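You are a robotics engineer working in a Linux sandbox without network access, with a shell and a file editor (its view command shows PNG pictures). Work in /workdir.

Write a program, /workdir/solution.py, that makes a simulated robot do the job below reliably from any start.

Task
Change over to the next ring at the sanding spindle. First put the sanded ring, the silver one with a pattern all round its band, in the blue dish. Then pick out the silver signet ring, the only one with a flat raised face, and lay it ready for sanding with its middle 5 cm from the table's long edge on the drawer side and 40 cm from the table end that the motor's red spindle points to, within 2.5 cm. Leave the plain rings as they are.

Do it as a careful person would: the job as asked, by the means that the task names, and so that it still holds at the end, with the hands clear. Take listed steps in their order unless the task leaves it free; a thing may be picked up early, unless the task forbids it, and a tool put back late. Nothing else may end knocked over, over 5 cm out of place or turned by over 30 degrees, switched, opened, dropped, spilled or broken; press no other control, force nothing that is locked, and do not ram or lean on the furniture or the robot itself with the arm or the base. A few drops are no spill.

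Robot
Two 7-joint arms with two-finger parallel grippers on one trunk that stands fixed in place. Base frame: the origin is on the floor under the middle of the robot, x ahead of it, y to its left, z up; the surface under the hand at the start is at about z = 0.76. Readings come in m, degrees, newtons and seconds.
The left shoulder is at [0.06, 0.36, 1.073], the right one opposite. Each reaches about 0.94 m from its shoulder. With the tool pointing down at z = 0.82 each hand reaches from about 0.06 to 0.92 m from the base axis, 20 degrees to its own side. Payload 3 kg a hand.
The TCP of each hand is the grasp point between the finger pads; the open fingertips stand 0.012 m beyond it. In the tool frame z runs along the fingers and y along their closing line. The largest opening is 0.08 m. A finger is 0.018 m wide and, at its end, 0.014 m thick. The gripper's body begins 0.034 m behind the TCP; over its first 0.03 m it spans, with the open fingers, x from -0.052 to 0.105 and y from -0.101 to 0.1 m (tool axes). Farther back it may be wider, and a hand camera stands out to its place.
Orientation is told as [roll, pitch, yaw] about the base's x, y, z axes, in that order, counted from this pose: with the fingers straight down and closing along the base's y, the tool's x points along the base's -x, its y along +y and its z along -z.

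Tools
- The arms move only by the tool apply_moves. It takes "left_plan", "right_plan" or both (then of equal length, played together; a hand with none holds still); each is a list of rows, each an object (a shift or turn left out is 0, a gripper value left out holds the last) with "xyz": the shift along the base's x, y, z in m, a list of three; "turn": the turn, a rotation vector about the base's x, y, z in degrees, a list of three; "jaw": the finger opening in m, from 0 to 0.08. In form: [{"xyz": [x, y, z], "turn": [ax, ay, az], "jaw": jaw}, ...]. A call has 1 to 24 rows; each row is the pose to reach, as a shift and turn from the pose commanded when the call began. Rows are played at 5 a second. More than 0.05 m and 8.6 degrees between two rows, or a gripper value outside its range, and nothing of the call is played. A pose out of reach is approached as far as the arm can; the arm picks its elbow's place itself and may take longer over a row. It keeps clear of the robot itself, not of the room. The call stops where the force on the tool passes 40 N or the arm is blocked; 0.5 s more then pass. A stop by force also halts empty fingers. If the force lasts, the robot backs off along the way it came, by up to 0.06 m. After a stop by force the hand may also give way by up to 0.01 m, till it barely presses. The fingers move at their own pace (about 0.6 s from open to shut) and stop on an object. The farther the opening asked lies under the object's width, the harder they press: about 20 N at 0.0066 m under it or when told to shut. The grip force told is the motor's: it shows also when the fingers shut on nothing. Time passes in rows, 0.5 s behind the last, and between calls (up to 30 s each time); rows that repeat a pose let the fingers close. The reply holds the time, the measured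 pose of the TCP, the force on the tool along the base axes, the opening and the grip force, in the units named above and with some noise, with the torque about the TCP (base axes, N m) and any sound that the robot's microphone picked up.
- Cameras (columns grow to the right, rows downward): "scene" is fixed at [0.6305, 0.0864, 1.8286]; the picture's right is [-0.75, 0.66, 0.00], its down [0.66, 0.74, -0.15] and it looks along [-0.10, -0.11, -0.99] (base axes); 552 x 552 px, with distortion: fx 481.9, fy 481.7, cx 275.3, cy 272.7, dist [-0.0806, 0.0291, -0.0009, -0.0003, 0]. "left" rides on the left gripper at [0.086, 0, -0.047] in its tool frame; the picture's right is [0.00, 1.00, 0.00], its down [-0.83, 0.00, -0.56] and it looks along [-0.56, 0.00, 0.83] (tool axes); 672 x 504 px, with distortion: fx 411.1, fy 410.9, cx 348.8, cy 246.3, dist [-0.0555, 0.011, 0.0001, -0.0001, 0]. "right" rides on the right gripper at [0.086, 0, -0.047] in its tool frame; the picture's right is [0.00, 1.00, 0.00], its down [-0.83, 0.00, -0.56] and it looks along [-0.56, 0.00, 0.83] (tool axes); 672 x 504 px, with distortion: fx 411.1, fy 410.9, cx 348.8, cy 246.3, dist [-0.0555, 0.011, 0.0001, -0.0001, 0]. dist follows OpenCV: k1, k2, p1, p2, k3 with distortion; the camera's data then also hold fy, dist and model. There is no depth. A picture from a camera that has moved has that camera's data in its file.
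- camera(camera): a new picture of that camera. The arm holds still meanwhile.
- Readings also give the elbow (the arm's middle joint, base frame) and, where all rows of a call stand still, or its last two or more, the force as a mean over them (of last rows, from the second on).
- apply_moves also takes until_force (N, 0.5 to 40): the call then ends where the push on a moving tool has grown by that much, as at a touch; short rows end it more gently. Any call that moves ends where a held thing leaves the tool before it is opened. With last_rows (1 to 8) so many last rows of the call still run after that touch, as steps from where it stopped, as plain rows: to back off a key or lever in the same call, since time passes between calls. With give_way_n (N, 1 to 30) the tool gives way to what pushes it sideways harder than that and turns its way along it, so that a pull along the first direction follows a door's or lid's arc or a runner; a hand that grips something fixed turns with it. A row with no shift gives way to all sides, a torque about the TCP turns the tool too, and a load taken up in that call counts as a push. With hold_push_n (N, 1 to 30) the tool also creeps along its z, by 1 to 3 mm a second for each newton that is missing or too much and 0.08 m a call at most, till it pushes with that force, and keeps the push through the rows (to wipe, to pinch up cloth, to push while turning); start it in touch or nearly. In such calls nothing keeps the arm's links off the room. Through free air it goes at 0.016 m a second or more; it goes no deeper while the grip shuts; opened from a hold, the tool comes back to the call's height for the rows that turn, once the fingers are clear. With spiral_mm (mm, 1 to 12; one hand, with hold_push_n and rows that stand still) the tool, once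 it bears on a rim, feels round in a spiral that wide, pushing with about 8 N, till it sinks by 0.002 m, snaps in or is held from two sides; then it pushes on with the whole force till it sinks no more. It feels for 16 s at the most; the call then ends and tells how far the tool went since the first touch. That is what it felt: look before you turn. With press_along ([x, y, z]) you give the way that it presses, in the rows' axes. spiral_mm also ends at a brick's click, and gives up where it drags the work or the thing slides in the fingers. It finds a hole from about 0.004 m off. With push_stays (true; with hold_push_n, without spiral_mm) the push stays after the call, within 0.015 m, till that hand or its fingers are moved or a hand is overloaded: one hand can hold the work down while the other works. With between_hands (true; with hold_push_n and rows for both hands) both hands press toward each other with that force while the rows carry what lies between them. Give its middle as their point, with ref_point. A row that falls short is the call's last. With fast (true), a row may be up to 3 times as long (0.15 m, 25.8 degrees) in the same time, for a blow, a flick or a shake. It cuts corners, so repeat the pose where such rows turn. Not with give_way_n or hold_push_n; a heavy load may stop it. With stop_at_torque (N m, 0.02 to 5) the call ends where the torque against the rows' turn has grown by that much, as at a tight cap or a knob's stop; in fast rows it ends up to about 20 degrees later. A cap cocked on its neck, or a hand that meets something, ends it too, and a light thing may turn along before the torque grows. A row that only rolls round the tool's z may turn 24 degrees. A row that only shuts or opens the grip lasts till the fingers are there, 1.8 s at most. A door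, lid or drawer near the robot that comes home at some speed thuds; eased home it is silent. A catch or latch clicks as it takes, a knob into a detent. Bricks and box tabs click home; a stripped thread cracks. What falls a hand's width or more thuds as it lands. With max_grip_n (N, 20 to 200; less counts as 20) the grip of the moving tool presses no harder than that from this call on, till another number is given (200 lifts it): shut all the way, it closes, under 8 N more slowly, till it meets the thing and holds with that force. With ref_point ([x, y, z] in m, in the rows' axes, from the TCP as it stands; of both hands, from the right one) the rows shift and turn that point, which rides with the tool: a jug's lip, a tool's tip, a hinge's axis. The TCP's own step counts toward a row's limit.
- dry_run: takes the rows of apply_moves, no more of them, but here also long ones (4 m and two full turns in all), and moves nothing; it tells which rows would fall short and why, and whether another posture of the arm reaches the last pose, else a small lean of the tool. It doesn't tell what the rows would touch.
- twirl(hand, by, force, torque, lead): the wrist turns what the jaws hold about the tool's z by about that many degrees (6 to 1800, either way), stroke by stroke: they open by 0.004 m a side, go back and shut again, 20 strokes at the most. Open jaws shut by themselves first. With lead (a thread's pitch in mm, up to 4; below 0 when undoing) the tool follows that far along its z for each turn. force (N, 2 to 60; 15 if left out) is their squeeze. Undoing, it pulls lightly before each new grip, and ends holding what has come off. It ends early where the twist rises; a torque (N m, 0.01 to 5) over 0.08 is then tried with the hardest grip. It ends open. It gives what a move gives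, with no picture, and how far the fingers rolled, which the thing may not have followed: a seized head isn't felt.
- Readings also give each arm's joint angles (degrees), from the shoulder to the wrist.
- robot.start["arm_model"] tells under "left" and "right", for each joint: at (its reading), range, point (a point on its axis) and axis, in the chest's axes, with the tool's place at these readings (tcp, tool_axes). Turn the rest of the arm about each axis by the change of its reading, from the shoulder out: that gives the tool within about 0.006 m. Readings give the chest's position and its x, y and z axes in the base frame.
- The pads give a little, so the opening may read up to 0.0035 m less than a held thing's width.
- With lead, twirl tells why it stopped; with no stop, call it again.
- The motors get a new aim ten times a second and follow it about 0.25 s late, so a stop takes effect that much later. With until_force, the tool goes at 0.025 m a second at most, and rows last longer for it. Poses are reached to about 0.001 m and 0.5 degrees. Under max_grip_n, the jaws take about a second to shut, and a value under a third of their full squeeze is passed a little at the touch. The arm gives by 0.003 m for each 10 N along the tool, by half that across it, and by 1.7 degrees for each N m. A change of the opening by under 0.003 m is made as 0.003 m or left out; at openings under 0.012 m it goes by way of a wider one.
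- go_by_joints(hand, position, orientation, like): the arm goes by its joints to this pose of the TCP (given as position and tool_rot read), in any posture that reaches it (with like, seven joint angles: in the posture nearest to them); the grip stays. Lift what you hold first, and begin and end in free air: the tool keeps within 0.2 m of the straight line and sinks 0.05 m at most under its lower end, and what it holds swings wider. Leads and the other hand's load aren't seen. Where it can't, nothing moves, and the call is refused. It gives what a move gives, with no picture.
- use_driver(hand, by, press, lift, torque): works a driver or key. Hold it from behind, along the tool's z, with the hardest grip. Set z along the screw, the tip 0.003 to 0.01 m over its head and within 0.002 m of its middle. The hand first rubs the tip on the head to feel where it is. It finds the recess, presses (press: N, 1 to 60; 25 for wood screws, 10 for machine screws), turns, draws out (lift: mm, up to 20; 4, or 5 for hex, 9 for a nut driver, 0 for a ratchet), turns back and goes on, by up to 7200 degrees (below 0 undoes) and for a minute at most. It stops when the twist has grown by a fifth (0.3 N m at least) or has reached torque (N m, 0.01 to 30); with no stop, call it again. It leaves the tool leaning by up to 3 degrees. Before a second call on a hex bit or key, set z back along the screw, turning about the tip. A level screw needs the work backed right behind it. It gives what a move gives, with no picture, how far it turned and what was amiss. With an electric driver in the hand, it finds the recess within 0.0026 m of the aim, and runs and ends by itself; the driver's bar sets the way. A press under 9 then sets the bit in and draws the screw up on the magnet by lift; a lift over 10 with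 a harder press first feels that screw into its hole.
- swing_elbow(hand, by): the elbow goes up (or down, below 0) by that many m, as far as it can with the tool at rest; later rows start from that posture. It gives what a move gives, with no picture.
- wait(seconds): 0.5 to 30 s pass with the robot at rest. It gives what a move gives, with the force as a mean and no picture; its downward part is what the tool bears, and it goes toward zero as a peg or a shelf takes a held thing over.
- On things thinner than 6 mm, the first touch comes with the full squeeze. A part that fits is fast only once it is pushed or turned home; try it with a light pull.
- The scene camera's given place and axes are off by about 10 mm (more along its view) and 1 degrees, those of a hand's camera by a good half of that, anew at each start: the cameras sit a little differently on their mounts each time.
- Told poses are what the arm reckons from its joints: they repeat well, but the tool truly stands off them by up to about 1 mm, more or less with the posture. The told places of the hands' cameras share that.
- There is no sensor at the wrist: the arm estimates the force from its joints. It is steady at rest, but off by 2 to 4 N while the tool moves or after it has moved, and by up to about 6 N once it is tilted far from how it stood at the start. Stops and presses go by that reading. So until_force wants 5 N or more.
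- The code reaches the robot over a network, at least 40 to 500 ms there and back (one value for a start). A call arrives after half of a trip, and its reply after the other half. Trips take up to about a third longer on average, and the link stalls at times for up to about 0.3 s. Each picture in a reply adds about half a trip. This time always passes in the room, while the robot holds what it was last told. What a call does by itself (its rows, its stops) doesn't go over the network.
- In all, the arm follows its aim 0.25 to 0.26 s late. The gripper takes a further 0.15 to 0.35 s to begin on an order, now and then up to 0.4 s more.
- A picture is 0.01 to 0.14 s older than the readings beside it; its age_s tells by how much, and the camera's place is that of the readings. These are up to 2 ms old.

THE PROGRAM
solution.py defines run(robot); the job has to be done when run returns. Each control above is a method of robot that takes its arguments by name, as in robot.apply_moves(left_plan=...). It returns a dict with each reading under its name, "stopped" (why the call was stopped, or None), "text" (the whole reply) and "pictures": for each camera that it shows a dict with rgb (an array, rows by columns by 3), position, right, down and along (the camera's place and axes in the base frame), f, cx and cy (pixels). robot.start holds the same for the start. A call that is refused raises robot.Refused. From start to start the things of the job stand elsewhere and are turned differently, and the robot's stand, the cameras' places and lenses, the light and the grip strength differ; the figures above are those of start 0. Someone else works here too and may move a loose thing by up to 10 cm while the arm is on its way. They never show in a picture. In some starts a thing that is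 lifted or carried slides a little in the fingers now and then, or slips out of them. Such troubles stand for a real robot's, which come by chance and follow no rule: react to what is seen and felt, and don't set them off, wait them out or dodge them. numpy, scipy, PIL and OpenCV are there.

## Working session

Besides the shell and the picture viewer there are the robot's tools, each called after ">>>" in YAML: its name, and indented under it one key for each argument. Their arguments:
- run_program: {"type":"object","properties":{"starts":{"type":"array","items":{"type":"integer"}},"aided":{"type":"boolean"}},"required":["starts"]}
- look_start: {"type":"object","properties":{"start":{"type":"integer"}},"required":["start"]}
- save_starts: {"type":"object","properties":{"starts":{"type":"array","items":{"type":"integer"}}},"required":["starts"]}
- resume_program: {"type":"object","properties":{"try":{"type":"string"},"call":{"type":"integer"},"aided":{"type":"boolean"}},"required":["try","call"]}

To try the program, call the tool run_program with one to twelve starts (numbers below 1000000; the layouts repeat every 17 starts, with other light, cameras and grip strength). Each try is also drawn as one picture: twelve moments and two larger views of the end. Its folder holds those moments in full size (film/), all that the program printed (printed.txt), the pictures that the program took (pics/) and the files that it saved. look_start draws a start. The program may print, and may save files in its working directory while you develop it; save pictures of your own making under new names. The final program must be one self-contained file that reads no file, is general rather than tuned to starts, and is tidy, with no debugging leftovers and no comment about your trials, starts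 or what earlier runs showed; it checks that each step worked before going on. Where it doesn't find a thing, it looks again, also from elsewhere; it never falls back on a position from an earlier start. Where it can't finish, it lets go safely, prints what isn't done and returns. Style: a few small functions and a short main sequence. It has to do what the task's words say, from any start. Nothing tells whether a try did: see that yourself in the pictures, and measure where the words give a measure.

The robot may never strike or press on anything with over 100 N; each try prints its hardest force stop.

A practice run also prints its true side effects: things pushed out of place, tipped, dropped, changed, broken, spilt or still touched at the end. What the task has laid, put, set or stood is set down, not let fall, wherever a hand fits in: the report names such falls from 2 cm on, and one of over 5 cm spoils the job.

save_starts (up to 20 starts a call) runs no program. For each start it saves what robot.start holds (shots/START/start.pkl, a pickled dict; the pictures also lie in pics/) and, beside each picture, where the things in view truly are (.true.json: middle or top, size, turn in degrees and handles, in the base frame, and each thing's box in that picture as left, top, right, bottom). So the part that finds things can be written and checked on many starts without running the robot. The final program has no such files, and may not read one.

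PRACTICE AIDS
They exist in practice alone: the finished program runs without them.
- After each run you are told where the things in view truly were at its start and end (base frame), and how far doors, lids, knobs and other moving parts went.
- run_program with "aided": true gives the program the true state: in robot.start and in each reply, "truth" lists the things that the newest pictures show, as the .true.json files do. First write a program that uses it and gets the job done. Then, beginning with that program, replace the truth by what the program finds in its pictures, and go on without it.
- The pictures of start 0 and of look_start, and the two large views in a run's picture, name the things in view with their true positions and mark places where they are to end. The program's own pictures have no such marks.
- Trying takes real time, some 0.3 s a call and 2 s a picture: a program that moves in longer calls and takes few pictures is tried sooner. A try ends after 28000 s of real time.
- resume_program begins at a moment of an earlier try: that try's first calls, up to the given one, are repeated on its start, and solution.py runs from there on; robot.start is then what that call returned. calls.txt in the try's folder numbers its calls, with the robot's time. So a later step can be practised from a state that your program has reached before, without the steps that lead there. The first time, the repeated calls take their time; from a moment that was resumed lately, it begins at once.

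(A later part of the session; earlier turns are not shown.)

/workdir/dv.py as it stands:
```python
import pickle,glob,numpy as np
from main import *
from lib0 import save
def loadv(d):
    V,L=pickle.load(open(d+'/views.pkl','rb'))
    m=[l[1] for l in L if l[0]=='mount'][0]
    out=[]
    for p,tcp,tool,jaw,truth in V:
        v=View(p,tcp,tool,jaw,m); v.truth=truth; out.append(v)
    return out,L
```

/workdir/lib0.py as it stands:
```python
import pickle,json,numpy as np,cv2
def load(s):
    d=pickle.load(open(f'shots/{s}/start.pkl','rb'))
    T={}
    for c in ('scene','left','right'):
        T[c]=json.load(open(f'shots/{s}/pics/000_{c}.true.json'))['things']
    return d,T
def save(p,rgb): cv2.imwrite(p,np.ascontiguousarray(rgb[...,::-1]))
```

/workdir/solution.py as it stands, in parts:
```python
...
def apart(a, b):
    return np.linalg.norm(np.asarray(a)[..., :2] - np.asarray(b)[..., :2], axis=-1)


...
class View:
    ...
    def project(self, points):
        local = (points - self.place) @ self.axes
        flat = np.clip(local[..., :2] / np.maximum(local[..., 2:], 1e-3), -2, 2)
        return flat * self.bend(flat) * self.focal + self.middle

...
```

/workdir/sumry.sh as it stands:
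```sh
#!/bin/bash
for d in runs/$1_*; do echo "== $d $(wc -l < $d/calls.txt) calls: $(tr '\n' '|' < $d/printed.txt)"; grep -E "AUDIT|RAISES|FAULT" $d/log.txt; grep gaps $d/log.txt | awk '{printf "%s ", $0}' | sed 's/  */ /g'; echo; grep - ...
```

>>> run_program:
  starts: [421,422,423,424,425,426,427,428,429,430]
  aided: true

```text
start 421: the program ran to its end; ended at 232 s after 166 calls; force stops 0; side effects: none; picture: runs/015_start421/film.png
truly, at the start (base frame, m): large patterned polished silver ring middle [0.42, 0.2, 0.767], turned -90.0 degrees; dish for sanded rings middle [0.721, -0.165, 0.769], turned 16.0 degrees; mid-size cast silver signet ring middle [0.647, -0.001, 0.769], turned -140.0 degrees; newspaper before the tray top [0.34, 0.2, 0.762], turned -90.0 degrees; sanding spindle middle [0.411, 0.368, 0.845], turned to 0.0 degrees (shut 0.0, open 360.0); small narrow plain cast silver ring middle [0.453, 0.196, 0.765], turned -90.0 degrees; brown wire scrap middle [0.493, 0.209, 0.762], turned -90.0 degrees; mid-size wide plain polished silver ring middle [0.405, 0.157, 0.772], turned -168.0 degrees; upper newspaper sheet middle [0.49, 0.268, 0.761], its own corners [[0.293, 0.435, 0.761], [0.302, 0.091, 0.765], [0.687, 0.1, 0.764], [0.678, 0.445, 0.766]], 100% lying open; mid-size wide plain cast silver ring middle [0.432, 0.137, 0.765], turned -90.0 degrees; red polishing mop middle [0.585, 0.194, 0.769], turned -90.0 degrees; lower newspaper sheet middle [0.492, 0.29, 0.76], its own corners [[0.295, 0.441, 0.76], [0.32, 0.112, 0.76], [0.688, 0.139, 0.761], [0.664, 0.468, 0.761]], 100% lying open; dust tray middle [0.479, 0.329, 0.783], turned -87.0 degrees; mid-size wide plain polished silver ring middle [0.406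, 0.143, 0.766], turned 148.0 degrees; wire scrap middle [0.455, 0.378, 0.765], turned -90.0 degrees; kitchen scale middle [0.44, -0.16, 0.769], turned -94.0 degrees
truly, at the end (base frame, m): large patterned polished silver ring middle [0.723, -0.163, 0.771], turned -67.0 degrees; dish for sanded rings middle [0.721, -0.165, 0.769], turned 16.0 degrees; mid-size cast silver signet ring middle [0.352, 0.142, 0.765], turned -141.0 degrees; small narrow plain cast silver ring middle [0.644, 0.032, 0.768], turned 153.0 degrees; large wide plain cast silver ring middle [0.65, -0.033, 0.769], turned -73.0 degrees; casting dish middle [0.663, 0.0, 0.769], turned -86.0 degrees; paint brush middle [0.415, 0.005, 0.768], turned 6.0 degrees; red polishing mop middle [0.585, 0.194, 0.769], turned -90.0 degrees; mid-size wide plain cast silver ring middle [0.432, 0.137, 0.765], turned -90.0 degrees; kitchen scale middle [0.44, -0.16, 0.769], turned -94.0 degrees; brown wire scrap middle [0.493, 0.209, 0.762], turned -90.0 degrees; mid-size wide plain polished silver ring middle [0.407, 0.145, 0.766], turned 147.0 degrees; small narrow plain cast silver ring middle [0.453, 0.196, 0.765], turned -90.0 degrees; mid-size wide plain polished silver ring middle [0.405, 0.158, 0.772], turned -166.0 degrees; upper newspaper sheet middle [0.49, 0.268, 0.761], its own corners [[0.293, 0.435, 0.761], [0.302, 0.091, 0.765], [0.687, 0.1, 0.764], [0.678, 0.445, 0.766]], 100% lying open; lower newspaper sheet middle [0.492, 0.29, 0.76], its own corners [[0.295, 0.441, 0.76], [0.32, 0.112, 0.76], [0.688, 0.139, 0.761], [0.664, 0.468, 0.761]], 100% lying open
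truly, parts that move: sanding spindle turns from 0 (shut) to 360 (open) degrees: 0 at the start, 0 to 0 on the way, 0 at the end; kitchen scale tare button slides from 0 (shut) to 2 (open) mm: -0 at the start, -0 to -0 on the way, -0 at the end; pliers handle turns from 0 (shut) to 35 (open) degrees: 0 at the start, 0 to 0 on the way, 0 at the end
patterned ring: the ring slipped out of the fingers; looking again
signet ring: the ring slipped out of the fingers; looking again
Done.

start 422: the program ran to its end; ended at 235 s after 159 calls; force stops 0; side effects: none; picture: runs/015_start422/film.png
truly, at the start (base frame, m): large patterned polished silver ring middle [0.47, 0.2, 0.767], turned -90.0 degrees; dish for sanded rings middle [0.698, -0.197, 0.769], turned 165.0 degrees; mid-size cast silver signet ring middle [0.697, -0.001, 0.769], turned -140.0 degrees; newspaper before the tray top [0.39, 0.2, 0.762], turned -90.0 degrees; sanding spindle middle [0.461, 0.368, 0.845], turned to 0.0 degrees (shut 0.0, open 360.0); dust tray middle [0.529, 0.329, 0.783], turned -87.0 degrees; lower newspaper sheet middle [0.542, 0.29, 0.76], its own corners [[0.345, 0.441, 0.76], [0.37, 0.112, 0.76], [0.738, 0.139, 0.761], [0.714, 0.468, 0.761]], 100% lying open; kitchen scale middle [0.49, -0.16, 0.769], turned -94.0 degrees; upper newspaper sheet middle [0.54, 0.268, 0.761], its own corners [[0.343, 0.435, 0.761], [0.352, 0.091, 0.765], [0.737, 0.1, 0.764], [0.728, 0.445, 0.766]], 100% lying open; wire scrap middle [0.505, 0.378, 0.765], turned -90.0 degrees; brown wire scrap middle [0.543, 0.209, 0.762], turned -90.0 degrees; red polishing mop middle [0.635, 0.194, 0.769], turned -90.0 degrees; small narrow plain cast silver ring middle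 [0.503, 0.196, 0.765], turned -90.0 degrees; small narrow plain cast silver ring middle [0.402, 0.292, 0.764], turned -90.0 degrees; mid-size wide plain polished silver ring middle [0.455, 0.157, 0.772], turned -168.0 degrees; mid-size wide plain cast silver ring middle [0.482, 0.137, 0.765], turned -90.0 degrees
truly, at the end (base frame, m): large patterned polished silver ring middle [0.536, -0.064, 0.772], turned -123.0 degrees; dish for sanded rings middle [0.698, -0.197, 0.769], turned 165.0 degrees; mid-size cast silver signet ring middle [0.697, -0.001, 0.769], turned -140.0 degrees; newspaper before the tray top [0.39, 0.2, 0.762], turned -90.0 degrees; small narrow plain cast silver ring middle [0.696, 0.032, 0.768], turned 153.0 degrees; large wide plain cast silver ring middle [0.702, -0.033, 0.769], turned -73.0 degrees; casting dish middle [0.715, 0.0, 0.769], turned -86.0 degrees; paint brush middle [0.465, 0.005, 0.768], turned 6.0 degrees; red polishing mop middle [0.635, 0.194, 0.769], turned -90.0 degrees; mid-size wide plain cast silver ring middle [0.482, 0.137, 0.765], turned -90.0 degrees; kitchen scale middle [0.49, -0.16, 0.769], turned -94.0 degrees; brown wire scrap middle [0.543, 0.209, 0.762], turned -90.0 degrees; mid-size wide plain polished silver ring middle [0.457, 0.145, 0.766], turned 147.0 degrees; small narrow plain cast silver ring middle [0.503, 0.196, 0.765], turned -90.0 degrees; mid-size wide plain polished silver ring middle [0.455, 0.158, 0.772], turned -166.0 degrees; upper newspaper sheet middle [0.54, 0.268, 0.761], its own corners [[0.343, 0.435, 0.761], [0.352, 0.091, 0.765], [0.737, 0.1, 0.764], [0.728, 0.445, 0.766]], 100% lying open
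truly, parts that move: sanding spindle turns from 0 (shut) to 360 (open) degrees: 0 at the start, 0 to 0 on the way, 0 at the end; kitchen scale tare button slides from 0 (shut) to 2 (open) mm: -0 at the start, -0 to -0 on the way, -0 at the end
patterned ring: the ring is no longer where it was; looking again
patterned ring: the ring slipped out of the fingers; looking again
Not done: put the patterned ring in the blue dish and lay the signet ring ready (the patterned ring was not found).

start 423: the program ran to its end; ended at 251 s after 164 calls; force stops 0; side effects: none; picture: runs/015_start423/film.png
truly, at the start (base frame, m): large patterned polished silver ring middle [0.524, 0.147, 0.767], turned -162.0 degrees; dish for sanded rings middle [0.677, -0.23, 0.769], turned 48.0 degrees; mid-size cast silver signet ring middle [0.647, -0.051, 0.769], turned -140.0 degrees; newspaper before the tray top [0.34, 0.15, 0.762], turned -90.0 degrees; sanding spindle middle [0.411, 0.318, 0.845], turned to 0.0 degrees (shut 0.0, open 360.0); dust tray middle [0.479, 0.279, 0.783], turned -87.0 degrees; red polishing mop middle [0.585, 0.144, 0.769], turned -90.0 degrees; lower newspaper sheet middle [0.492, 0.24, 0.76], its own corners [[0.295, 0.391, 0.76], [0.32, 0.062, 0.76], [0.688, 0.089, 0.761], [0.664, 0.418, 0.761]], 100% lying open; kitchen scale middle [0.44, -0.21, 0.769], turned -94.0 degrees; upper newspaper sheet middle [0.49, 0.218, 0.761], its own corners [[0.293, 0.385, 0.761], [0.302, 0.041, 0.765], [0.687, 0.05, 0.764], [0.678, 0.395, 0.766]], 100% lying open; brown wire scrap middle [0.493, 0.159, 0.762], turned -90.0 degrees; small narrow plain cast silver ring middle [0.453, 0.146, 0.765], turned -90.0 degrees; large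 wide plain cast silver ring middle [0.652, -0.083, 0.769], turned -73.0 degrees; kitchen scale tare button middle [0.35, -0.259, 0.779], slid to -0.0 (shut 0.0, open 0.002); mid-size wide plain polished silver ring middle [0.405, 0.109, 0.772], turned -167.0 degrees; mid-size wide plain cast silver ring middle [0.432, 0.087, 0.765], turned -90.0 degrees
truly, at the end (base frame, m): large patterned polished silver ring middle [0.68, -0.231, 0.771], turned 122.0 degrees; dish for sanded rings middle [0.677, -0.23, 0.769], turned 48.0 degrees; mid-size cast silver signet ring middle [0.352, 0.091, 0.765], turned -170.0 degrees; newspaper before the tray top [0.34, 0.15, 0.762], turned -90.0 degrees; small narrow plain cast silver ring middle [0.646, -0.018, 0.768], turned 153.0 degrees; large wide plain cast silver ring middle [0.652, -0.083, 0.769], turned -73.0 degrees; casting dish middle [0.665, -0.05, 0.769], turned -86.0 degrees; paint brush middle [0.415, -0.045, 0.768], turned 6.0 degrees; red polishing mop middle [0.585, 0.144, 0.769], turned -90.0 degrees; mid-size wide plain cast silver ring middle [0.432, 0.087, 0.765], turned -90.0 degrees; kitchen scale middle [0.44, -0.21, 0.769], turned -94.0 degrees; brown wire scrap middle [0.493, 0.159, 0.762], turned -90.0 degrees; mid-size wide plain polished silver ring middle [0.406, 0.097, 0.766], turned 147.0 degrees; small narrow plain cast silver ring middle [0.453, 0.146, 0.765], turned -90.0 degrees; mid-size wide plain polished silver ring middle [0.405, 0.109, 0.772], turned -167.0 degrees; upper newspaper sheet middle [0.49, 0.218, 0.761], its own corners [[0.293, 0.385, 0.761], [0.302, 0.041, 0.765], [0.687, 0.05, 0.764], [0.678, 0.395, 0.766]], 100% lying open
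truly, parts that move: sanding spindle turns from 0 (shut) to 360 (open) degrees: 0 at the start, 0 to 0 on the way, 0 at the end; kitchen scale tare button slides from 0 (shut) to 2 (open) mm: -0 at the start, -0 to -0 on the way, -0 at the end
patterned ring: the ring slipped out of the fingers; looking again
signet ring: the ring slipped out of the fingers; looking again
Done.

start 424: the program ran to its end; ended at 332 s after 189 calls; force stops 0; side effects: none; picture: runs/015_start424/film.png
truly, at the start (base frame, m): large patterned polished silver ring middle [0.47, 0.1, 0.767], turned -90.0 degrees; dish for sanded rings middle [0.735, -0.251, 0.769], turned -170.0 degrees; mid-size cast silver signet ring middle [0.697, -0.101, 0.769], turned -140.0 degrees; newspaper before the tray top [0.39, 0.1, 0.762], turned -90.0 degrees; sanding spindle middle [0.461, 0.268, 0.845], turned to 0.0 degrees (shut 0.0, open 360.0); brown wire scrap middle [0.543, 0.109, 0.762], turned -90.0 degrees; kitchen scale middle [0.49, -0.26, 0.769], turned -94.0 degrees; upper newspaper sheet middle [0.54, 0.168, 0.761], its own corners [[0.343, 0.335, 0.761], [0.352, -0.009, 0.765], [0.737, 0.0, 0.764], [0.728, 0.345, 0.766]], 100% lying open; small narrow plain cast silver ring middle [0.503, 0.096, 0.765], turned -90.0 degrees; red polishing mop middle [0.635, 0.094, 0.769], turned -90.0 degrees; dust tray middle [0.529, 0.229, 0.783], turned -87.0 degrees; lower newspaper sheet middle [0.542, 0.19, 0.76], its own corners [[0.345, 0.341, 0.76], [0.369, 0.012, 0.76], [0.738, 0.039, 0.761], [0.714, 0.368, 0.761]], 100% lying open; kitchen scale tare button middle [0.4, -0.309, 0.779], slid to -0.0 (shut 0.0, open 0.002); mid-size wide plain polished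 silver ring middle [0.455, 0.057, 0.772], turned -168.0 degrees; mid-size wide plain cast silver ring middle [0.482, 0.037, 0.765], turned -90.0 degrees; mid-size wide plain polished silver ring middle [0.456, 0.043, 0.766], turned 148.0 degrees
truly, at the end (base frame, m): large patterned polished silver ring middle [0.736, -0.25, 0.771], turned -176.0 degrees; dish for sanded rings middle [0.735, -0.251, 0.769], turned -170.0 degrees; mid-size cast silver signet ring middle [0.403, 0.041, 0.765], turned 118.0 degrees; newspaper before the tray top [0.39, 0.1, 0.762], turned -90.0 degrees; small narrow plain cast silver ring middle [0.696, -0.068, 0.768], turned 153.0 degrees; large wide plain cast silver ring middle [0.702, -0.133, 0.769], turned -73.0 degrees; casting dish middle [0.715, -0.1, 0.769], turned -86.0 degrees; paint brush middle [0.465, -0.095, 0.768], turned 6.0 degrees; red polishing mop middle [0.635, 0.094, 0.769], turned -90.0 degrees; mid-size wide plain cast silver ring middle [0.482, 0.037, 0.765], turned -90.0 degrees; kitchen scale middle [0.49, -0.26, 0.769], turned -94.0 degrees; brown wire scrap middle [0.543, 0.109, 0.762], turned -90.0 degrees; mid-size wide plain polished silver ring middle [0.456, 0.046, 0.766], turned 147.0 degrees; small narrow plain cast silver ring middle [0.503, 0.096, 0.765], turned -90.0 degrees; mid-size wide plain polished silver ring middle [0.455, 0.058, 0.772], turned -167.0 degrees; upper newspaper sheet middle [0.54, 0.168, 0.761], its own corners [[0.343, 0.335, 0.761], [0.352, -0.009, 0.765], [0.737, 0.0, 0.764], [0.728, 0.345, 0.766]], 100% lying open
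truly, parts that move: sanding spindle turns from 0 (shut) to 360 (open) degrees: 0 at the start, 0 to 0 on the way, 0 at the end; kitchen scale tare button slides from 0 (shut) to 2 (open) mm: -0 at the start, -0 to -0 on the way, -0 at the end
patterned ring: the ring is no longer where it was; looking again
patterned ring: the ring slipped out of the fingers; looking again
signet ring: the ring slipped out of the fingers; looking again
Done.

start 425: the program ran to its end; ended at 241 s after 164 calls; force stops 0; side effects: none; picture: runs/015_start425/film.png
truly, at the start (base frame, m): large patterned polished silver ring middle [0.502, 0.209, 0.767], turned 131.0 degrees; dish for sanded rings middle [0.819, -0.163, 0.769], turned -35.0 degrees; mid-size cast silver signet ring middle [0.747, -0.001, 0.769], turned -140.0 degrees; newspaper before the tray top [0.44, 0.2, 0.762], turned -90.0 degrees; sanding spindle middle [0.511, 0.368, 0.845], turned to 0.0 degrees (shut 0.0, open 360.0); dust tray middle [0.579, 0.329, 0.783], turned -87.0 degrees; wire scrap middle [0.555, 0.378, 0.765], turned -90.0 degrees; kitchen scale middle [0.54, -0.16, 0.769], turned -94.0 degrees; lower newspaper sheet middle [0.592, 0.29, 0.76], its own corners [[0.395, 0.441, 0.76], [0.42, 0.112, 0.76], [0.788, 0.139, 0.761], [0.764, 0.468, 0.761]], 100% lying open; kitchen scale tare button middle [0.45, -0.209, 0.779], slid to -0.0 (shut 0.0, open 0.002); upper newspaper sheet middle [0.59, 0.268, 0.761], its own corners [[0.393, 0.435, 0.761], [0.402, 0.091, 0.765], [0.787, 0.1, 0.764], [0.778, 0.445, 0.766]], 100% lying open; paint brush middle [0.515, 0.005, 0.768], turned 6.0 degrees; brown wire scrap middle [0.593, 0.209, 0.762], turned -90.0 degrees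; small narrow plain cast silver ring middle [0.553, 0.196, 0.765], turned -90.0 degrees; red polishing mop middle [0.685, 0.194, 0.769], turned -90.0 degrees; mid-size wide plain polished silver ring middle [0.505, 0.159, 0.772], turned -166.0 degrees
truly, at the end (base frame, m): large patterned polished silver ring middle [0.821, -0.161, 0.771], turned 85.0 degrees; dish for sanded rings middle [0.819, -0.163, 0.769], turned -35.0 degrees; mid-size cast silver signet ring middle [0.449, 0.141, 0.765], turned 147.0 degrees; newspaper before the tray top [0.44, 0.2, 0.762], turned -90.0 degrees; small narrow plain cast silver ring middle [0.746, 0.032, 0.768], turned 153.0 degrees; large wide plain cast silver ring middle [0.752, -0.033, 0.769], turned -73.0 degrees; casting dish middle [0.765, 0.0, 0.769], turned -86.0 degrees; paint brush middle [0.515, 0.005, 0.768], turned 6.0 degrees; red polishing mop middle [0.685, 0.194, 0.769], turned -90.0 degrees; mid-size wide plain cast silver ring middle [0.532, 0.137, 0.765], turned -90.0 degrees; kitchen scale middle [0.54, -0.16, 0.769], turned -94.0 degrees; brown wire scrap middle [0.593, 0.209, 0.762], turned -90.0 degrees; mid-size wide plain polished silver ring middle [0.506, 0.146, 0.766], turned 147.0 degrees; small narrow plain cast silver ring middle [0.553, 0.196, 0.765], turned -90.0 degrees; mid-size wide plain polished silver ring middle [0.505, 0.159, 0.772], turned -167.0 degrees; upper newspaper sheet middle [0.59, 0.268, 0.761], its own corners [[0.393, 0.435, 0.761], [0.402, 0.091, 0.765], [0.787, 0.1, 0.764], [0.778, 0.445, 0.766]], 100% lying open
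truly, parts that move: sanding spindle turns from 0 (shut) to 360 (open) degrees: 0 at the start, 0 to 0 on the way, 0 at the end; kitchen scale tare button slides from 0 (shut) to 2 (open) mm: -0 at the start, -0 to -0 on the way, -0 at the end
patterned ring: the ring slipped out of the fingers; looking again
signet ring: the ring slipped out of the fingers; looking again
Done.

start 426: the program ran to its end; ended at 240 s after 167 calls; force stops 0; side effects: none; picture: runs/015_start426/film.png
truly, at the start (base frame, m): large patterned polished silver ring middle [0.406, 0.153, 0.767], turned 5.0 degrees; dish for sanded rings middle [0.68, -0.268, 0.769], turned -174.0 degrees; mid-size cast silver signet ring middle [0.647, -0.051, 0.769], turned -140.0 degrees; newspaper before the tray top [0.34, 0.15, 0.762], turned -90.0 degrees; sanding spindle middle [0.411, 0.318, 0.845], turned to 0.0 degrees (shut 0.0, open 360.0); red polishing mop middle [0.585, 0.144, 0.769], turned -90.0 degrees; dust tray middle [0.479, 0.279, 0.783], turned -87.0 degrees; lower newspaper sheet middle [0.492, 0.24, 0.76], its own corners [[0.295, 0.391, 0.76], [0.319, 0.062, 0.76], [0.688, 0.089, 0.761], [0.664, 0.419, 0.761]], 100% lying open; upper newspaper sheet middle [0.49, 0.218, 0.761], its own corners [[0.293, 0.385, 0.761], [0.302, 0.041, 0.765], [0.687, 0.05, 0.764], [0.678, 0.395, 0.766]], 100% lying open; brown wire scrap middle [0.493, 0.159, 0.762], turned -90.0 degrees; small narrow plain cast silver ring middle [0.453, 0.146, 0.765], turned -90.0 degrees; mid-size wide plain polished silver ring middle [0.405, 0.109, 0.772], turned -167.0 degrees; mid-size wide plain cast silver ring middle [0.432, 0.087, 0.765], turned -90.0 degrees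; mid-size wide plain polished silver ring middle [0.406, 0.097, 0.766], turned 147.0 degrees; kitchen scale middle [0.44, -0.21, 0.769], turned -94.0 degrees; small narrow plain cast silver ring middle [0.352, 0.242, 0.764], turned -90.0 degrees
truly, at the end (base frame, m): large patterned polished silver ring middle [0.679, -0.267, 0.771], turned -94.0 degrees; dish for sanded rings middle [0.68, -0.268, 0.769], turned -174.0 degrees; mid-size cast silver signet ring middle [0.349, 0.09, 0.765], turned 169.0 degrees; newspaper before the tray top [0.34, 0.15, 0.762], turned -90.0 degrees; small narrow plain cast silver ring middle [0.644, -0.018, 0.768], turned 152.0 degrees; large wide plain cast silver ring middle [0.649, -0.083, 0.769], turned -74.0 degrees; casting dish middle [0.663, -0.05, 0.769], turned -87.0 degrees; paint brush middle [0.415, -0.045, 0.768], turned 6.0 degrees; red polishing mop middle [0.585, 0.144, 0.769], turned -90.0 degrees; mid-size wide plain cast silver ring middle [0.432, 0.087, 0.765], turned -90.0 degrees; kitchen scale middle [0.44, -0.21, 0.769], turned -94.0 degrees; brown wire scrap middle [0.493, 0.159, 0.762], turned -90.0 degrees; mid-size wide plain polished silver ring middle [0.406, 0.097, 0.766], turned 147.0 degrees; small narrow plain cast silver ring middle [0.453, 0.146, 0.765], turned -90.0 degrees; mid-size wide plain polished silver ring middle [0.405, 0.109, 0.772], turned -167.0 degrees; upper newspaper sheet middle [0.49, 0.218, 0.761], its own corners [[0.293, 0.385, 0.761], [0.302, 0.041, 0.766], [0.687, 0.05, 0.764], [0.678, 0.395, 0.766]], 100% lying open
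truly, parts that move: sanding spindle turns from 0 (shut) to 360 (open) degrees: 0 at the start, 0 to 0 on the way, 0 at the end; kitchen scale tare button slides from 0 (shut) to 2 (open) mm: -0 at the start, -0 to -0 on the way, -0 at the end
patterned ring: the ring slipped out of the fingers; looking again
signet ring: the ring slipped out of the fingers; looking again
Done.

start 427: the program ran to its end; ended at 254 s after 160 calls; force stops 0; side effects: none; picture: runs/015_start427/film.png
truly, at the start (base frame, m): large patterned polished silver ring middle [0.47, 0.1, 0.767], turned -90.0 degrees; dish for sanded rings middle [0.75, -0.256, 0.769], turned -77.0 degrees; mid-size cast silver signet ring middle [0.697, -0.101, 0.769], turned -140.0 degrees; newspaper before the tray top [0.39, 0.1, 0.762], turned -90.0 degrees; sanding spindle middle [0.461, 0.268, 0.845], turned to 0.0 degrees (shut 0.0, open 360.0); kitchen scale middle [0.49, -0.26, 0.769], turned -94.0 degrees; dust tray middle [0.529, 0.229, 0.783], turned -87.0 degrees; upper newspaper sheet middle [0.54, 0.168, 0.761], its own corners [[0.343, 0.335, 0.761], [0.352, -0.009, 0.765], [0.737, 0.0, 0.764], [0.728, 0.345, 0.766]], 100% lying open; lower newspaper sheet middle [0.542, 0.19, 0.76], its own corners [[0.345, 0.341, 0.76], [0.369, 0.012, 0.76], [0.738, 0.039, 0.761], [0.714, 0.368, 0.761]], 100% lying open; brown wire scrap middle [0.543, 0.109, 0.762], turned -90.0 degrees; small narrow plain cast silver ring middle [0.503, 0.096, 0.765], turned -90.0 degrees; brown wire scrap middle [0.445, 0.207, 0.765], turned -90.0 degrees; wire scrap middle [0.505, 0.278, 0.765], turned -90.0 degrees; mid-size wide plain polished silver ring middle [0.455, 0.057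, 0.772], turned -168.0 degrees; wire scrap middle [0.45, 0.249, 0.765], turned -90.0 degrees; kitchen scale tare button middle [0.4, -0.309, 0.779], slid to -0.0 (shut 0.0, open 0.002)
truly, at the end (base frame, m): large patterned polished silver ring middle [0.75, -0.253, 0.771], turned 132.0 degrees; dish for sanded rings middle [0.75, -0.256, 0.769], turned -77.0 degrees; mid-size cast silver signet ring middle [0.401, 0.043, 0.765], turned -108.0 degrees; newspaper before the tray top [0.39, 0.1, 0.762], turned -90.0 degrees; small narrow plain cast silver ring middle [0.696, -0.068, 0.768], turned 153.0 degrees; large wide plain cast silver ring middle [0.702, -0.133, 0.769], turned -73.0 degrees; casting dish middle [0.715, -0.1, 0.769], turned -86.0 degrees; paint brush middle [0.465, -0.095, 0.768], turned 6.0 degrees; red polishing mop middle [0.635, 0.094, 0.769], turned -90.0 degrees; mid-size wide plain cast silver ring middle [0.482, 0.037, 0.765], turned -90.0 degrees; kitchen scale middle [0.49, -0.26, 0.769], turned -94.0 degrees; brown wire scrap middle [0.543, 0.109, 0.762], turned -90.0 degrees; mid-size wide plain polished silver ring middle [0.456, 0.046, 0.766], turned 147.0 degrees; small narrow plain cast silver ring middle [0.503, 0.096, 0.765], turned -90.0 degrees; mid-size wide plain polished silver ring middle [0.455, 0.059, 0.772], turned -166.0 degrees; upper newspaper sheet middle [0.54, 0.168, 0.761], its own corners [[0.343, 0.335, 0.761], [0.352, -0.009, 0.765], [0.737, 0.0, 0.764], [0.728, 0.345, 0.766]], 100% lying open
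truly, parts that move: sanding spindle turns from 0 (shut) to 360 (open) degrees: 0 at the start, 0 to 0 on the way, 0 at the end; kitchen scale tare button slides from 0 (shut) to 2 (open) mm: -0 at the start, -0 to -0 on the way, -0 at the end
patterned ring: the ring slipped out of the fingers; looking again
signet ring: the ring slipped out of the fingers; looking again
Done.

start 428: the program ran to its end; ended at 259 s after 165 calls; force stops 0; side effects: large patterned polished silver ring was let fall 3 cm into its place; picture: runs/015_start428/film.png
truly, at the start (base frame, m): large patterned polished silver ring middle [0.449, 0.163, 0.767], turned -71.0 degrees; dish for sanded rings middle [0.744, -0.238, 0.769], turned -5.0 degrees; mid-size cast silver signet ring middle [0.697, -0.051, 0.769], turned -140.0 degrees; newspaper before the tray top [0.39, 0.15, 0.762], turned -90.0 degrees; sanding spindle middle [0.461, 0.318, 0.845], turned to 0.0 degrees (shut 0.0, open 360.0); kitchen scale middle [0.49, -0.21, 0.769], turned -94.0 degrees; kitchen scale tare button middle [0.4, -0.259, 0.779], slid to -0.0 (shut 0.0, open 0.002); dust tray middle [0.529, 0.279, 0.783], turned -87.0 degrees; lower newspaper sheet middle [0.542, 0.24, 0.76], its own corners [[0.345, 0.391, 0.76], [0.37, 0.062, 0.76], [0.738, 0.089, 0.761], [0.714, 0.418, 0.761]], 100% lying open; upper newspaper sheet middle [0.54, 0.218, 0.761], its own corners [[0.343, 0.385, 0.761], [0.352, 0.041, 0.765], [0.737, 0.05, 0.764], [0.728, 0.395, 0.766]], 100% lying open; red polishing mop middle [0.635, 0.144, 0.769], turned -90.0 degrees; brown wire scrap middle [0.543, 0.159, 0.762], turned -90.0 degrees; large wide plain cast silver ring middle [0.702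, -0.083, 0.769], turned -73.0 degrees; casting dish middle [0.715, -0.05, 0.769], turned -86.0 degrees; paint brush middle [0.465, -0.045, 0.768], turned 6.0 degrees; small narrow plain cast silver ring middle [0.402, 0.242, 0.764], turned -90.0 degrees
truly, at the end (base frame, m): large patterned polished silver ring middle [0.496, 0.096, 0.773], turned -84.0 degrees; dish for sanded rings middle [0.744, -0.238, 0.769], turned -5.0 degrees; mid-size cast silver signet ring middle [0.697, -0.051, 0.769], turned -140.0 degrees; newspaper before the tray top [0.39, 0.15, 0.762], turned -90.0 degrees; small narrow plain cast silver ring middle [0.696, -0.018, 0.768], turned 153.0 degrees; large wide plain cast silver ring middle [0.702, -0.083, 0.769], turned -73.0 degrees; casting dish middle [0.715, -0.05, 0.769], turned -86.0 degrees; paint brush middle [0.465, -0.045, 0.768], turned 6.0 degrees; red polishing mop middle [0.635, 0.144, 0.769], turned -90.0 degrees; kitchen scale middle [0.49, -0.21, 0.769], turned -94.0 degrees; brown wire scrap middle [0.543, 0.159, 0.762], turned -90.0 degrees; mid-size wide plain polished silver ring middle [0.455, 0.109, 0.772], turned -167.0 degrees; upper newspaper sheet middle [0.54, 0.218, 0.761], its own corners [[0.343, 0.385, 0.761], [0.352, 0.041, 0.765], [0.737, 0.05, 0.764], [0.728, 0.395, 0.766]], 100% lying open; lower newspaper sheet middle [0.542, 0.24, 0.76], its own corners [[0.345, 0.391, 0.76], [0.37, 0.062, 0.76], [0.738, 0.089, 0.761], [0.714, 0.418, 0.761]], 100% lying open; dust tray middle [0.529, 0.279, 0.783], turned -87.0 degrees; sanding drum middle [0.418, 0.679, 0.77], turned -90.0 degrees
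truly, parts that move: sanding spindle turns from 0 (shut) to 360 (open) degrees: 0 at the start, 0 to 0 on the way, 0 at the end; kitchen scale tare button slides from 0 (shut) to 2 (open) mm: -0 at the start, -0 to -0 on the way, -0 at the end; pliers handle turns from 0 (shut) to 35 (open) degrees: 0 at the start, 0 to 0 on the way, 0 at the end; table drawer slides from 0 (shut) to 330 (open) mm: 92 at the start, 92 to 92 on the way, 92 at the end
patterned ring: the ring is no longer where it was; looking again
patterned ring: the ring slipped out of the fingers; looking again
Not done: put the patterned ring in the blue dish and lay the signet ring ready (the patterned ring was not found).

start 429: the program ran to its end; ended at 244 s after 167 calls; force stops 0; side effects: none; picture: runs/015_start429/film.png
truly, at the start (base frame, m): large patterned polished silver ring middle [0.47, 0.1, 0.767], turned -90.0 degrees; dish for sanded rings middle [0.737, -0.253, 0.769], turned 151.0 degrees; mid-size cast silver signet ring middle [0.697, -0.101, 0.769], turned -140.0 degrees; newspaper before the tray top [0.39, 0.1, 0.762], turned -90.0 degrees; sanding spindle middle [0.461, 0.268, 0.845], turned to 0.0 degrees (shut 0.0, open 360.0); small narrow plain cast silver ring middle [0.503, 0.096, 0.765], turned -90.0 degrees; mid-size wide plain polished silver ring middle [0.455, 0.057, 0.772], turned -168.0 degrees; brown wire scrap middle [0.543, 0.109, 0.762], turned -90.0 degrees; mid-size wide plain cast silver ring middle [0.482, 0.037, 0.765], turned -90.0 degrees; mid-size wide plain polished silver ring middle [0.456, 0.044, 0.766], turned 148.0 degrees; upper newspaper sheet middle [0.54, 0.168, 0.761], its own corners [[0.343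, 0.336, 0.761], [0.352, -0.009, 0.765], [0.737, 0.0, 0.764], [0.728, 0.345, 0.766]], 100% lying open; lower newspaper sheet middle [0.542, 0.19, 0.76], its own corners [[0.345, 0.341, 0.76], [0.369, 0.012, 0.76], [0.738, 0.039, 0.761], [0.714, 0.369, 0.761]], 100% lying open; dust tray middle [0.529, 0.229, 0.783], turned -87.0 degrees; brown wire scrap middle [0.445, 0.207, 0.765], turned -90.0 degrees; red polishing mop middle [0.635, 0.094, 0.769], turned -90.0 degrees; wire scrap middle [0.45, 0.249, 0.765], turned -90.0 degrees
truly, at the end (base frame, m): large patterned polished silver ring middle [0.74, -0.255, 0.771], turned -136.0 degrees; dish for sanded rings middle [0.737, -0.253, 0.769], turned 151.0 degrees; mid-size cast silver signet ring middle [0.404, 0.039, 0.765], turned 104.0 degrees; newspaper before the tray top [0.39, 0.1, 0.762], turned -90.0 degrees; small narrow plain cast silver ring middle [0.696, -0.068, 0.768], turned 153.0 degrees; large wide plain cast silver ring middle [0.702, -0.133, 0.769], turned -73.0 degrees; casting dish middle [0.715, -0.1, 0.769], turned -86.0 degrees; paint brush middle [0.465, -0.095, 0.768], turned 6.0 degrees; red polishing mop middle [0.634, 0.094, 0.769], turned -90.0 degrees; mid-size wide plain cast silver ring middle [0.482, 0.037, 0.765], turned -90.0 degrees; kitchen scale middle [0.49, -0.26, 0.769], turned -94.0 degrees; brown wire scrap middle [0.543, 0.109, 0.762], turned -90.0 degrees; mid-size wide plain polished silver ring middle [0.456, 0.047, 0.766], turned 146.0 degrees; small narrow plain cast silver ring middle [0.503, 0.096, 0.765], turned -90.0 degrees; mid-size wide plain polished silver ring middle [0.455, 0.059, 0.772], turned -166.0 degrees; upper newspaper sheet middle [0.54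, 0.168, 0.761], its own corners [[0.343, 0.336, 0.761], [0.352, -0.009, 0.765], [0.736, 0.0, 0.764], [0.728, 0.345, 0.766]], 100% lying open
truly, parts that move: sanding spindle turns from 0 (shut) to 360 (open) degrees: 0 at the start, 0 to 0 on the way, 0 at the end; kitchen scale tare button slides from 0 (shut) to 2 (open) mm: -0 at the start, -0 to -0 on the way, -0 at the end
patterned ring: the ring slipped out of the fingers; looking again
signet ring: the ring slipped out of the fingers; looking again
Done.

start 430: the program ran to its end; ended at 265 s after 184 calls; force stops 0; side effects: none; picture: runs/015_start430/film.png
truly, at the start (base frame, m): large patterned polished silver ring middle [0.524, 0.134, 0.767], turned 5.0 degrees; dish for sanded rings middle [0.716, -0.237, 0.769], turned 178.0 degrees; mid-size cast silver signet ring middle [0.647, -0.051, 0.769], turned -140.0 degrees; newspaper before the tray top [0.34, 0.15, 0.762], turned -90.0 degrees; sanding spindle middle [0.411, 0.318, 0.845], turned to 0.0 degrees (shut 0.0, open 360.0); dust tray middle [0.479, 0.279, 0.783], turned -87.0 degrees; kitchen scale middle [0.44, -0.21, 0.769], turned -94.0 degrees; lower newspaper sheet middle [0.492, 0.24, 0.76], its own corners [[0.295, 0.391, 0.76], [0.32, 0.062, 0.76], [0.688, 0.089, 0.761], [0.664, 0.418, 0.761]], 100% lying open; red polishing mop middle [0.585, 0.144, 0.769], turned -90.0 degrees; upper newspaper sheet middle [0.49, 0.218, 0.761], its own corners [[0.293, 0.385, 0.761], [0.302, 0.041, 0.765], [0.687, 0.05, 0.764], [0.678, 0.395, 0.766]], 100% lying open; brown wire scrap middle [0.493, 0.159, 0.762], turned -90.0 degrees; small narrow plain cast silver ring middle [0.453, 0.146, 0.765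], turned -90.0 degrees; large wide plain cast silver ring middle [0.652, -0.083, 0.769], turned -73.0 degrees; kitchen scale tare button middle [0.35, -0.259, 0.779], slid to -0.0 (shut 0.0, open 0.002); mid-size wide plain polished silver ring middle [0.405, 0.109, 0.772], turned -167.0 degrees; mid-size wide plain cast silver ring middle [0.432, 0.087, 0.765], turned -90.0 degrees
truly, at the end (base frame, m): large patterned polished silver ring middle [0.717, -0.236, 0.771], turned -118.0 degrees; dish for sanded rings middle [0.716, -0.237, 0.769], turned 178.0 degrees; mid-size cast silver signet ring middle [0.35, 0.088, 0.765], turned -177.0 degrees; newspaper before the tray top [0.34, 0.15, 0.762], turned -90.0 degrees; small narrow plain cast silver ring middle [0.645, -0.018, 0.768], turned 153.0 degrees; large wide plain cast silver ring middle [0.652, -0.083, 0.769], turned -73.0 degrees; casting dish middle [0.665, -0.05, 0.769], turned -86.0 degrees; paint brush middle [0.415, -0.045, 0.768], turned 6.0 degrees; red polishing mop middle [0.585, 0.144, 0.769], turned -90.0 degrees; mid-size wide plain cast silver ring middle [0.432, 0.087, 0.765], turned -90.0 degrees; kitchen scale middle [0.44, -0.21, 0.769], turned -94.0 degrees; brown wire scrap middle [0.493, 0.159, 0.762], turned -90.0 degrees; mid-size wide plain polished silver ring middle [0.406, 0.097, 0.766], turned 147.0 degrees; small narrow plain cast silver ring middle [0.453, 0.146, 0.765], turned -90.0 degrees; mid-size wide plain polished silver ring middle [0.405, 0.109, 0.772], turned -167.0 degrees; upper newspaper sheet middle [0.49, 0.218, 0.761], its own corners [[0.293, 0.385, 0.761], [0.302, 0.041, 0.766], [0.687, 0.05, 0.764], [0.678, 0.395, 0.766]], 100% lying open
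truly, parts that move: sanding spindle turns from 0 (shut) to 360 (open) degrees: 0 at the start, 0 to 0 on the way, 0 at the end; kitchen scale tare button slides from 0 (shut) to 2 (open) mm: -0 at the start, -0 to -0 on the way, -0 at the end
patterned ring: the ring slipped out of the fingers; looking again
signet ring: the ring slipped out of the fingers; looking again
Done.
```

```bash
cd /workdir && ./sumry.sh 015 | grep -v "^ gaps"
```

```text
== runs/015_start421 166 calls: patterned ring: the ring slipped out of the fingers; looking again|signet ring: the ring slipped out of the fingers; looking again|Done.|
*** FAULT dish off [-0.062 -0.048  0.   ]
*** FAULT drop 0
*** FAULT drop 2
set_down RAISES Setback('the ring slipped out of the fingers')
AUDIT saw 7 plain rings
 P ((0.56, 0.027, 0.767), 180); P ((0.659, -0.212, 0.801), 180); P ((0.659, -0.211, 0.87), 180); P ((0.721, -0.165, 0.8), 180); P ((0.723, -0.163, 0.771), 180); S ((0.586, 0.027, 0.765), 6); casting dish ((0.663, 0.0, 0.769), 0); S ((0.352, 0.142, 0.765), 6);
== runs/015_start422 159 calls: patterned ring: the ring is no longer where it was; looking again|patterned ring: the ring slipped out of the fingers; looking again|Not done: put the patterned ring in the blue dish and lay the signet ring ready (the patterned ring was not found).|
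*** FAULT dish off [-0.032 -0.081  0.   ]
*** FAULT ring off [ 0.082 -0.037  0.   ]
sighted_shift RAISES Setback('the ring is no longer where it was')
pick RAISES Setback('the ring is no longer where it was')
*** FAULT drop 0
AUDIT saw 6 plain rings
 P ((0.536, -0.064, 0.772), 90);
== runs/015_start423 164 calls: patterned ring: the ring slipped out of the fingers; looking again|signet ring: the ring slipped out of the fingers; looking again|Done.|
*** FAULT dish off [-0.053 -0.07   0.   ]
*** FAULT drop 0
*** FAULT drop 2
set_down RAISES Setback('the ring slipped out of the fingers')
AUDIT saw 7 plain rings
 P ((0.569, -0.033, 0.767), 0); P ((0.622, -0.299, 0.8), 0); P ((0.677, -0.232, 0.8), 0); P ((0.68, -0.231, 0.771), 0); S ((0.529, 0.006, 0.765), 6); S ((0.352, 0.091, 0.765), 6);
== runs/015_start424 189 calls: patterned ring: the ring is no longer where it was; looking again|patterned ring: the ring slipped out of the fingers; looking again|signet ring: the ring slipped out of the fingers; looking again|Done.|
*** FAULT dish off [-0.071 -0.019  0.   ]
*** FAULT ring off [-0.002 -0.067  0.   ]
sighted_shift RAISES Setback('the ring is no longer where it was')
pick RAISES Setback('the ring is no longer where it was')
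*** FAULT drop 0
*** FAULT drop 2
set_down RAISES Setback('the ring slipped out of the fingers')
AUDIT mid-size wide plain polished silver ring [0.456, 0.043, 0.766] moved 3.0 mm yaw 1 tilt 0
AUDIT saw 7 plain rings
 P ((0.542, -0.045, 0.767), 0); P ((0.663, -0.269, 0.802), 0); P ((0.662, -0.269, 0.872), 0); P ((0.735, -0.249, 0.802), 0); P ((0.736, -0.25, 0.771), 0); S ((0.47, 0.007, 0.765), 6); S ((0.403, 0.041, 0.765), 6);
== runs/015_start425 164 calls: patterned ring: the ring slipped out of the fingers; looking again|signet ring: the ring slipped out of the fingers; looking again|Done.|
*** FAULT dish off [-0.033  0.077  0.   ]
*** FAULT drop 0
*** FAULT drop 2
set_down RAISES Setback('the ring slipped out of the fingers')
AUDIT saw 7 plain rings
 P ((0.551, 0.154, 0.767), 0); P ((0.789, -0.083, 0.8), 0); P ((0.82, -0.161, 0.8), 0); P ((0.821, -0.161, 0.771), 0); S ((0.573, 0.081, 0.765), 6); S ((0.449, 0.141, 0.765), 6);
== runs/015_start426 167 calls: patterned ring: the ring slipped out of the fingers; looking again|signet ring: the ring slipped out of the fingers; looking again|Done.|
*** FAULT dish off [-0.026 -0.092  0.   ]
*** FAULT drop 0
*** FAULT drop 2
set_down RAISES Setback('the ring slipped out of the fingers')
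AUDIT large wide plain cast silver ring [0.652, -0.083, 0.769] moved 3.0 mm yaw 1 tilt 0
AUDIT saw 7 plain rings
 P ((0.527, -0.101, 0.767), 0); P ((0.651, -0.359, 0.8), 0); P ((0.667, -0.257, 0.8), 0); P ((0.681, -0.265, 0.799), 0); P ((0.679, -0.267, 0.771), 0); S ((0.466, 0.036, 0.765), 6); casting dish ((0.663, -0.05, 0.769), 0); S ((0.349, 0.09, 0.765), 6);
== runs/015_start427 160 calls: patterned ring: the ring slipped out of the fingers; looking again|signet ring: the ring slipped out of the fingers; looking again|Done.|
*** FAULT dish off [-0.058 -0.042  0.   ]
*** FAULT drop 0
*** FAULT drop 2
set_down RAISES Setback('the ring slipped out of the fingers')
AUDIT mid-size wide plain polished silver ring [0.456, 0.043, 0.766] moved 3.0 mm yaw 1 tilt 0
AUDIT saw 7 plain rings
 P ((0.505, 0.026, 0.767), 0); P ((0.693, -0.297, 0.8), 1); P ((0.693, -0.296, 0.87), 0); P ((0.751, -0.254, 0.8), 1); P ((0.75, -0.253, 0.771), 0); S ((0.502, -0.012, 0.765), 6); S ((0.401, 0.043, 0.765), 6);
== runs/015_start428 165 calls: patterned ring: the ring is no longer where it was; looking again|patterned ring: the ring slipped out of the fingers; looking again|Not done: put the patterned ring in the blue dish and lay the signet ring ready (the patterned ring was not found).|
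*** FAULT dish off [-0.075  0.054  0.   ]
*** FAULT ring off [ 0.073 -0.027  0.   ]
sighted_shift RAISES Setback('the ring is no longer where it was')
pick RAISES Setback('the ring is no longer where it was')
*** FAULT drop 0
AUDIT saw 3 plain rings
 P ((0.496, 0.096, 0.773), 33);
== runs/015_start429 167 calls: patterned ring: the ring slipped out of the fingers; looking again|signet ring: the ring slipped out of the fingers; looking again|Done.|
*** FAULT dish off [-0.055 -0.048  0.   ]
*** FAULT drop 0
*** FAULT drop 2
set_down RAISES Setback('the ring slipped out of the fingers')
AUDIT mid-size wide plain polished silver ring [0.456, 0.044, 0.766] moved 3.0 mm yaw 2 tilt 0
AUDIT saw 7 plain rings
 P ((0.559, -0.068, 0.779), 4); P ((0.682, -0.301, 0.8), 4); P ((0.682, -0.3, 0.871), 4); P ((0.737, -0.252, 0.8), 4); P ((0.74, -0.255, 0.771), 0); S ((0.483, -0.004, 0.765), 7); S ((0.404, 0.039, 0.765), 6);
== runs/015_start430 184 calls: patterned ring: the ring slipped out of the fingers; looking again|signet ring: the ring slipped out of the fingers; looking again|Done.|
*** FAULT dish off [-0.01  -0.076  0.   ]
*** FAULT drop 0
*** FAULT drop 2
set_down RAISES Setback('the ring slipped out of the fingers')
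AUDIT saw 7 plain rings
 P ((0.648, -0.171, 0.767), 0); P ((0.705, -0.313, 0.801), 0); P ((0.719, -0.239, 0.801), 0); P ((0.717, -0.236, 0.771), 0); S ((0.551, -0.006, 0.765), 6); S ((0.35, 0.088, 0.765), 6);
```

```bash
cd /workdir && cp final_v1.py solution.py && cat > t_303.py <<'E'
from dv import *
import re
tiles=[]
for d,c in (('runs/015_start422',[0.536,-0.064,0.772]),('runs/015_start428',[0.496,0.096,0.773])):
    V,L=loadv(d); c=np.array(c)
    log=open(d+'/log.txt').read().split('*** FAULT drop')[1]
    ins=[(np.array(eval(m[1])),[int(x) for x in re.findall(r'V(\d+)',m[0].split('->')[1])]) for m in re.finditer(r'inspect \(H, (\[.*?\])\).*',log)]
    print(d,[(np.round(apart(s,c)*1e3),v[:1]) for s,v in ins])
    s,vs=min(ins,key=lambda x:apart(x[0],c))
    row=[]
    for n in vs:
        v=V[n]; u=v.project(c).astype(int)
        x0=np.clip(u[0]-80,0,672-160); y0=np.clip(u[1]-80,0,504-160)
        row.append(cv2.resize(v.rgb[y0:y0+160,x0:x0+160],None,fx=2.2,fy=2.2,interpolation=cv2.INTER_CUBIC))
    tiles.append(np.hstack(row))
save('viz/a.png',np.vstack(tiles))
E
python3 t_303.py
```

```text
runs/015_start422 [(np.float64(84.0), [27]), (np.float64(0.0), [34]), (np.float64(171.0), [37]), (np.float64(188.0), [40]), (np.float64(162.0), [43]), (np.float64(205.0), [46]), (np.float64(183.0), [49]), (np.float64(207.0), [52]), (np.float64(281.0), [55]), (np.float64(261.0), [58]), (np.float64(229.0), [65])]
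runs/015_start428 [(np.float64(45.0), [27]), (np.float64(48.0), [34]), (np.float64(151.0), [37]), (np.float64(203.0), [40]), (np.float64(230.0), [43]), (np.float64(274.0), [46]), (np.float64(308.0), [49]), (np.float64(369.0), [52]), (np.float64(395.0), [55]), (np.float64(41.0), [62]), (np.float64(171.0), [65]), (np.float64(328.0), [68])]
```

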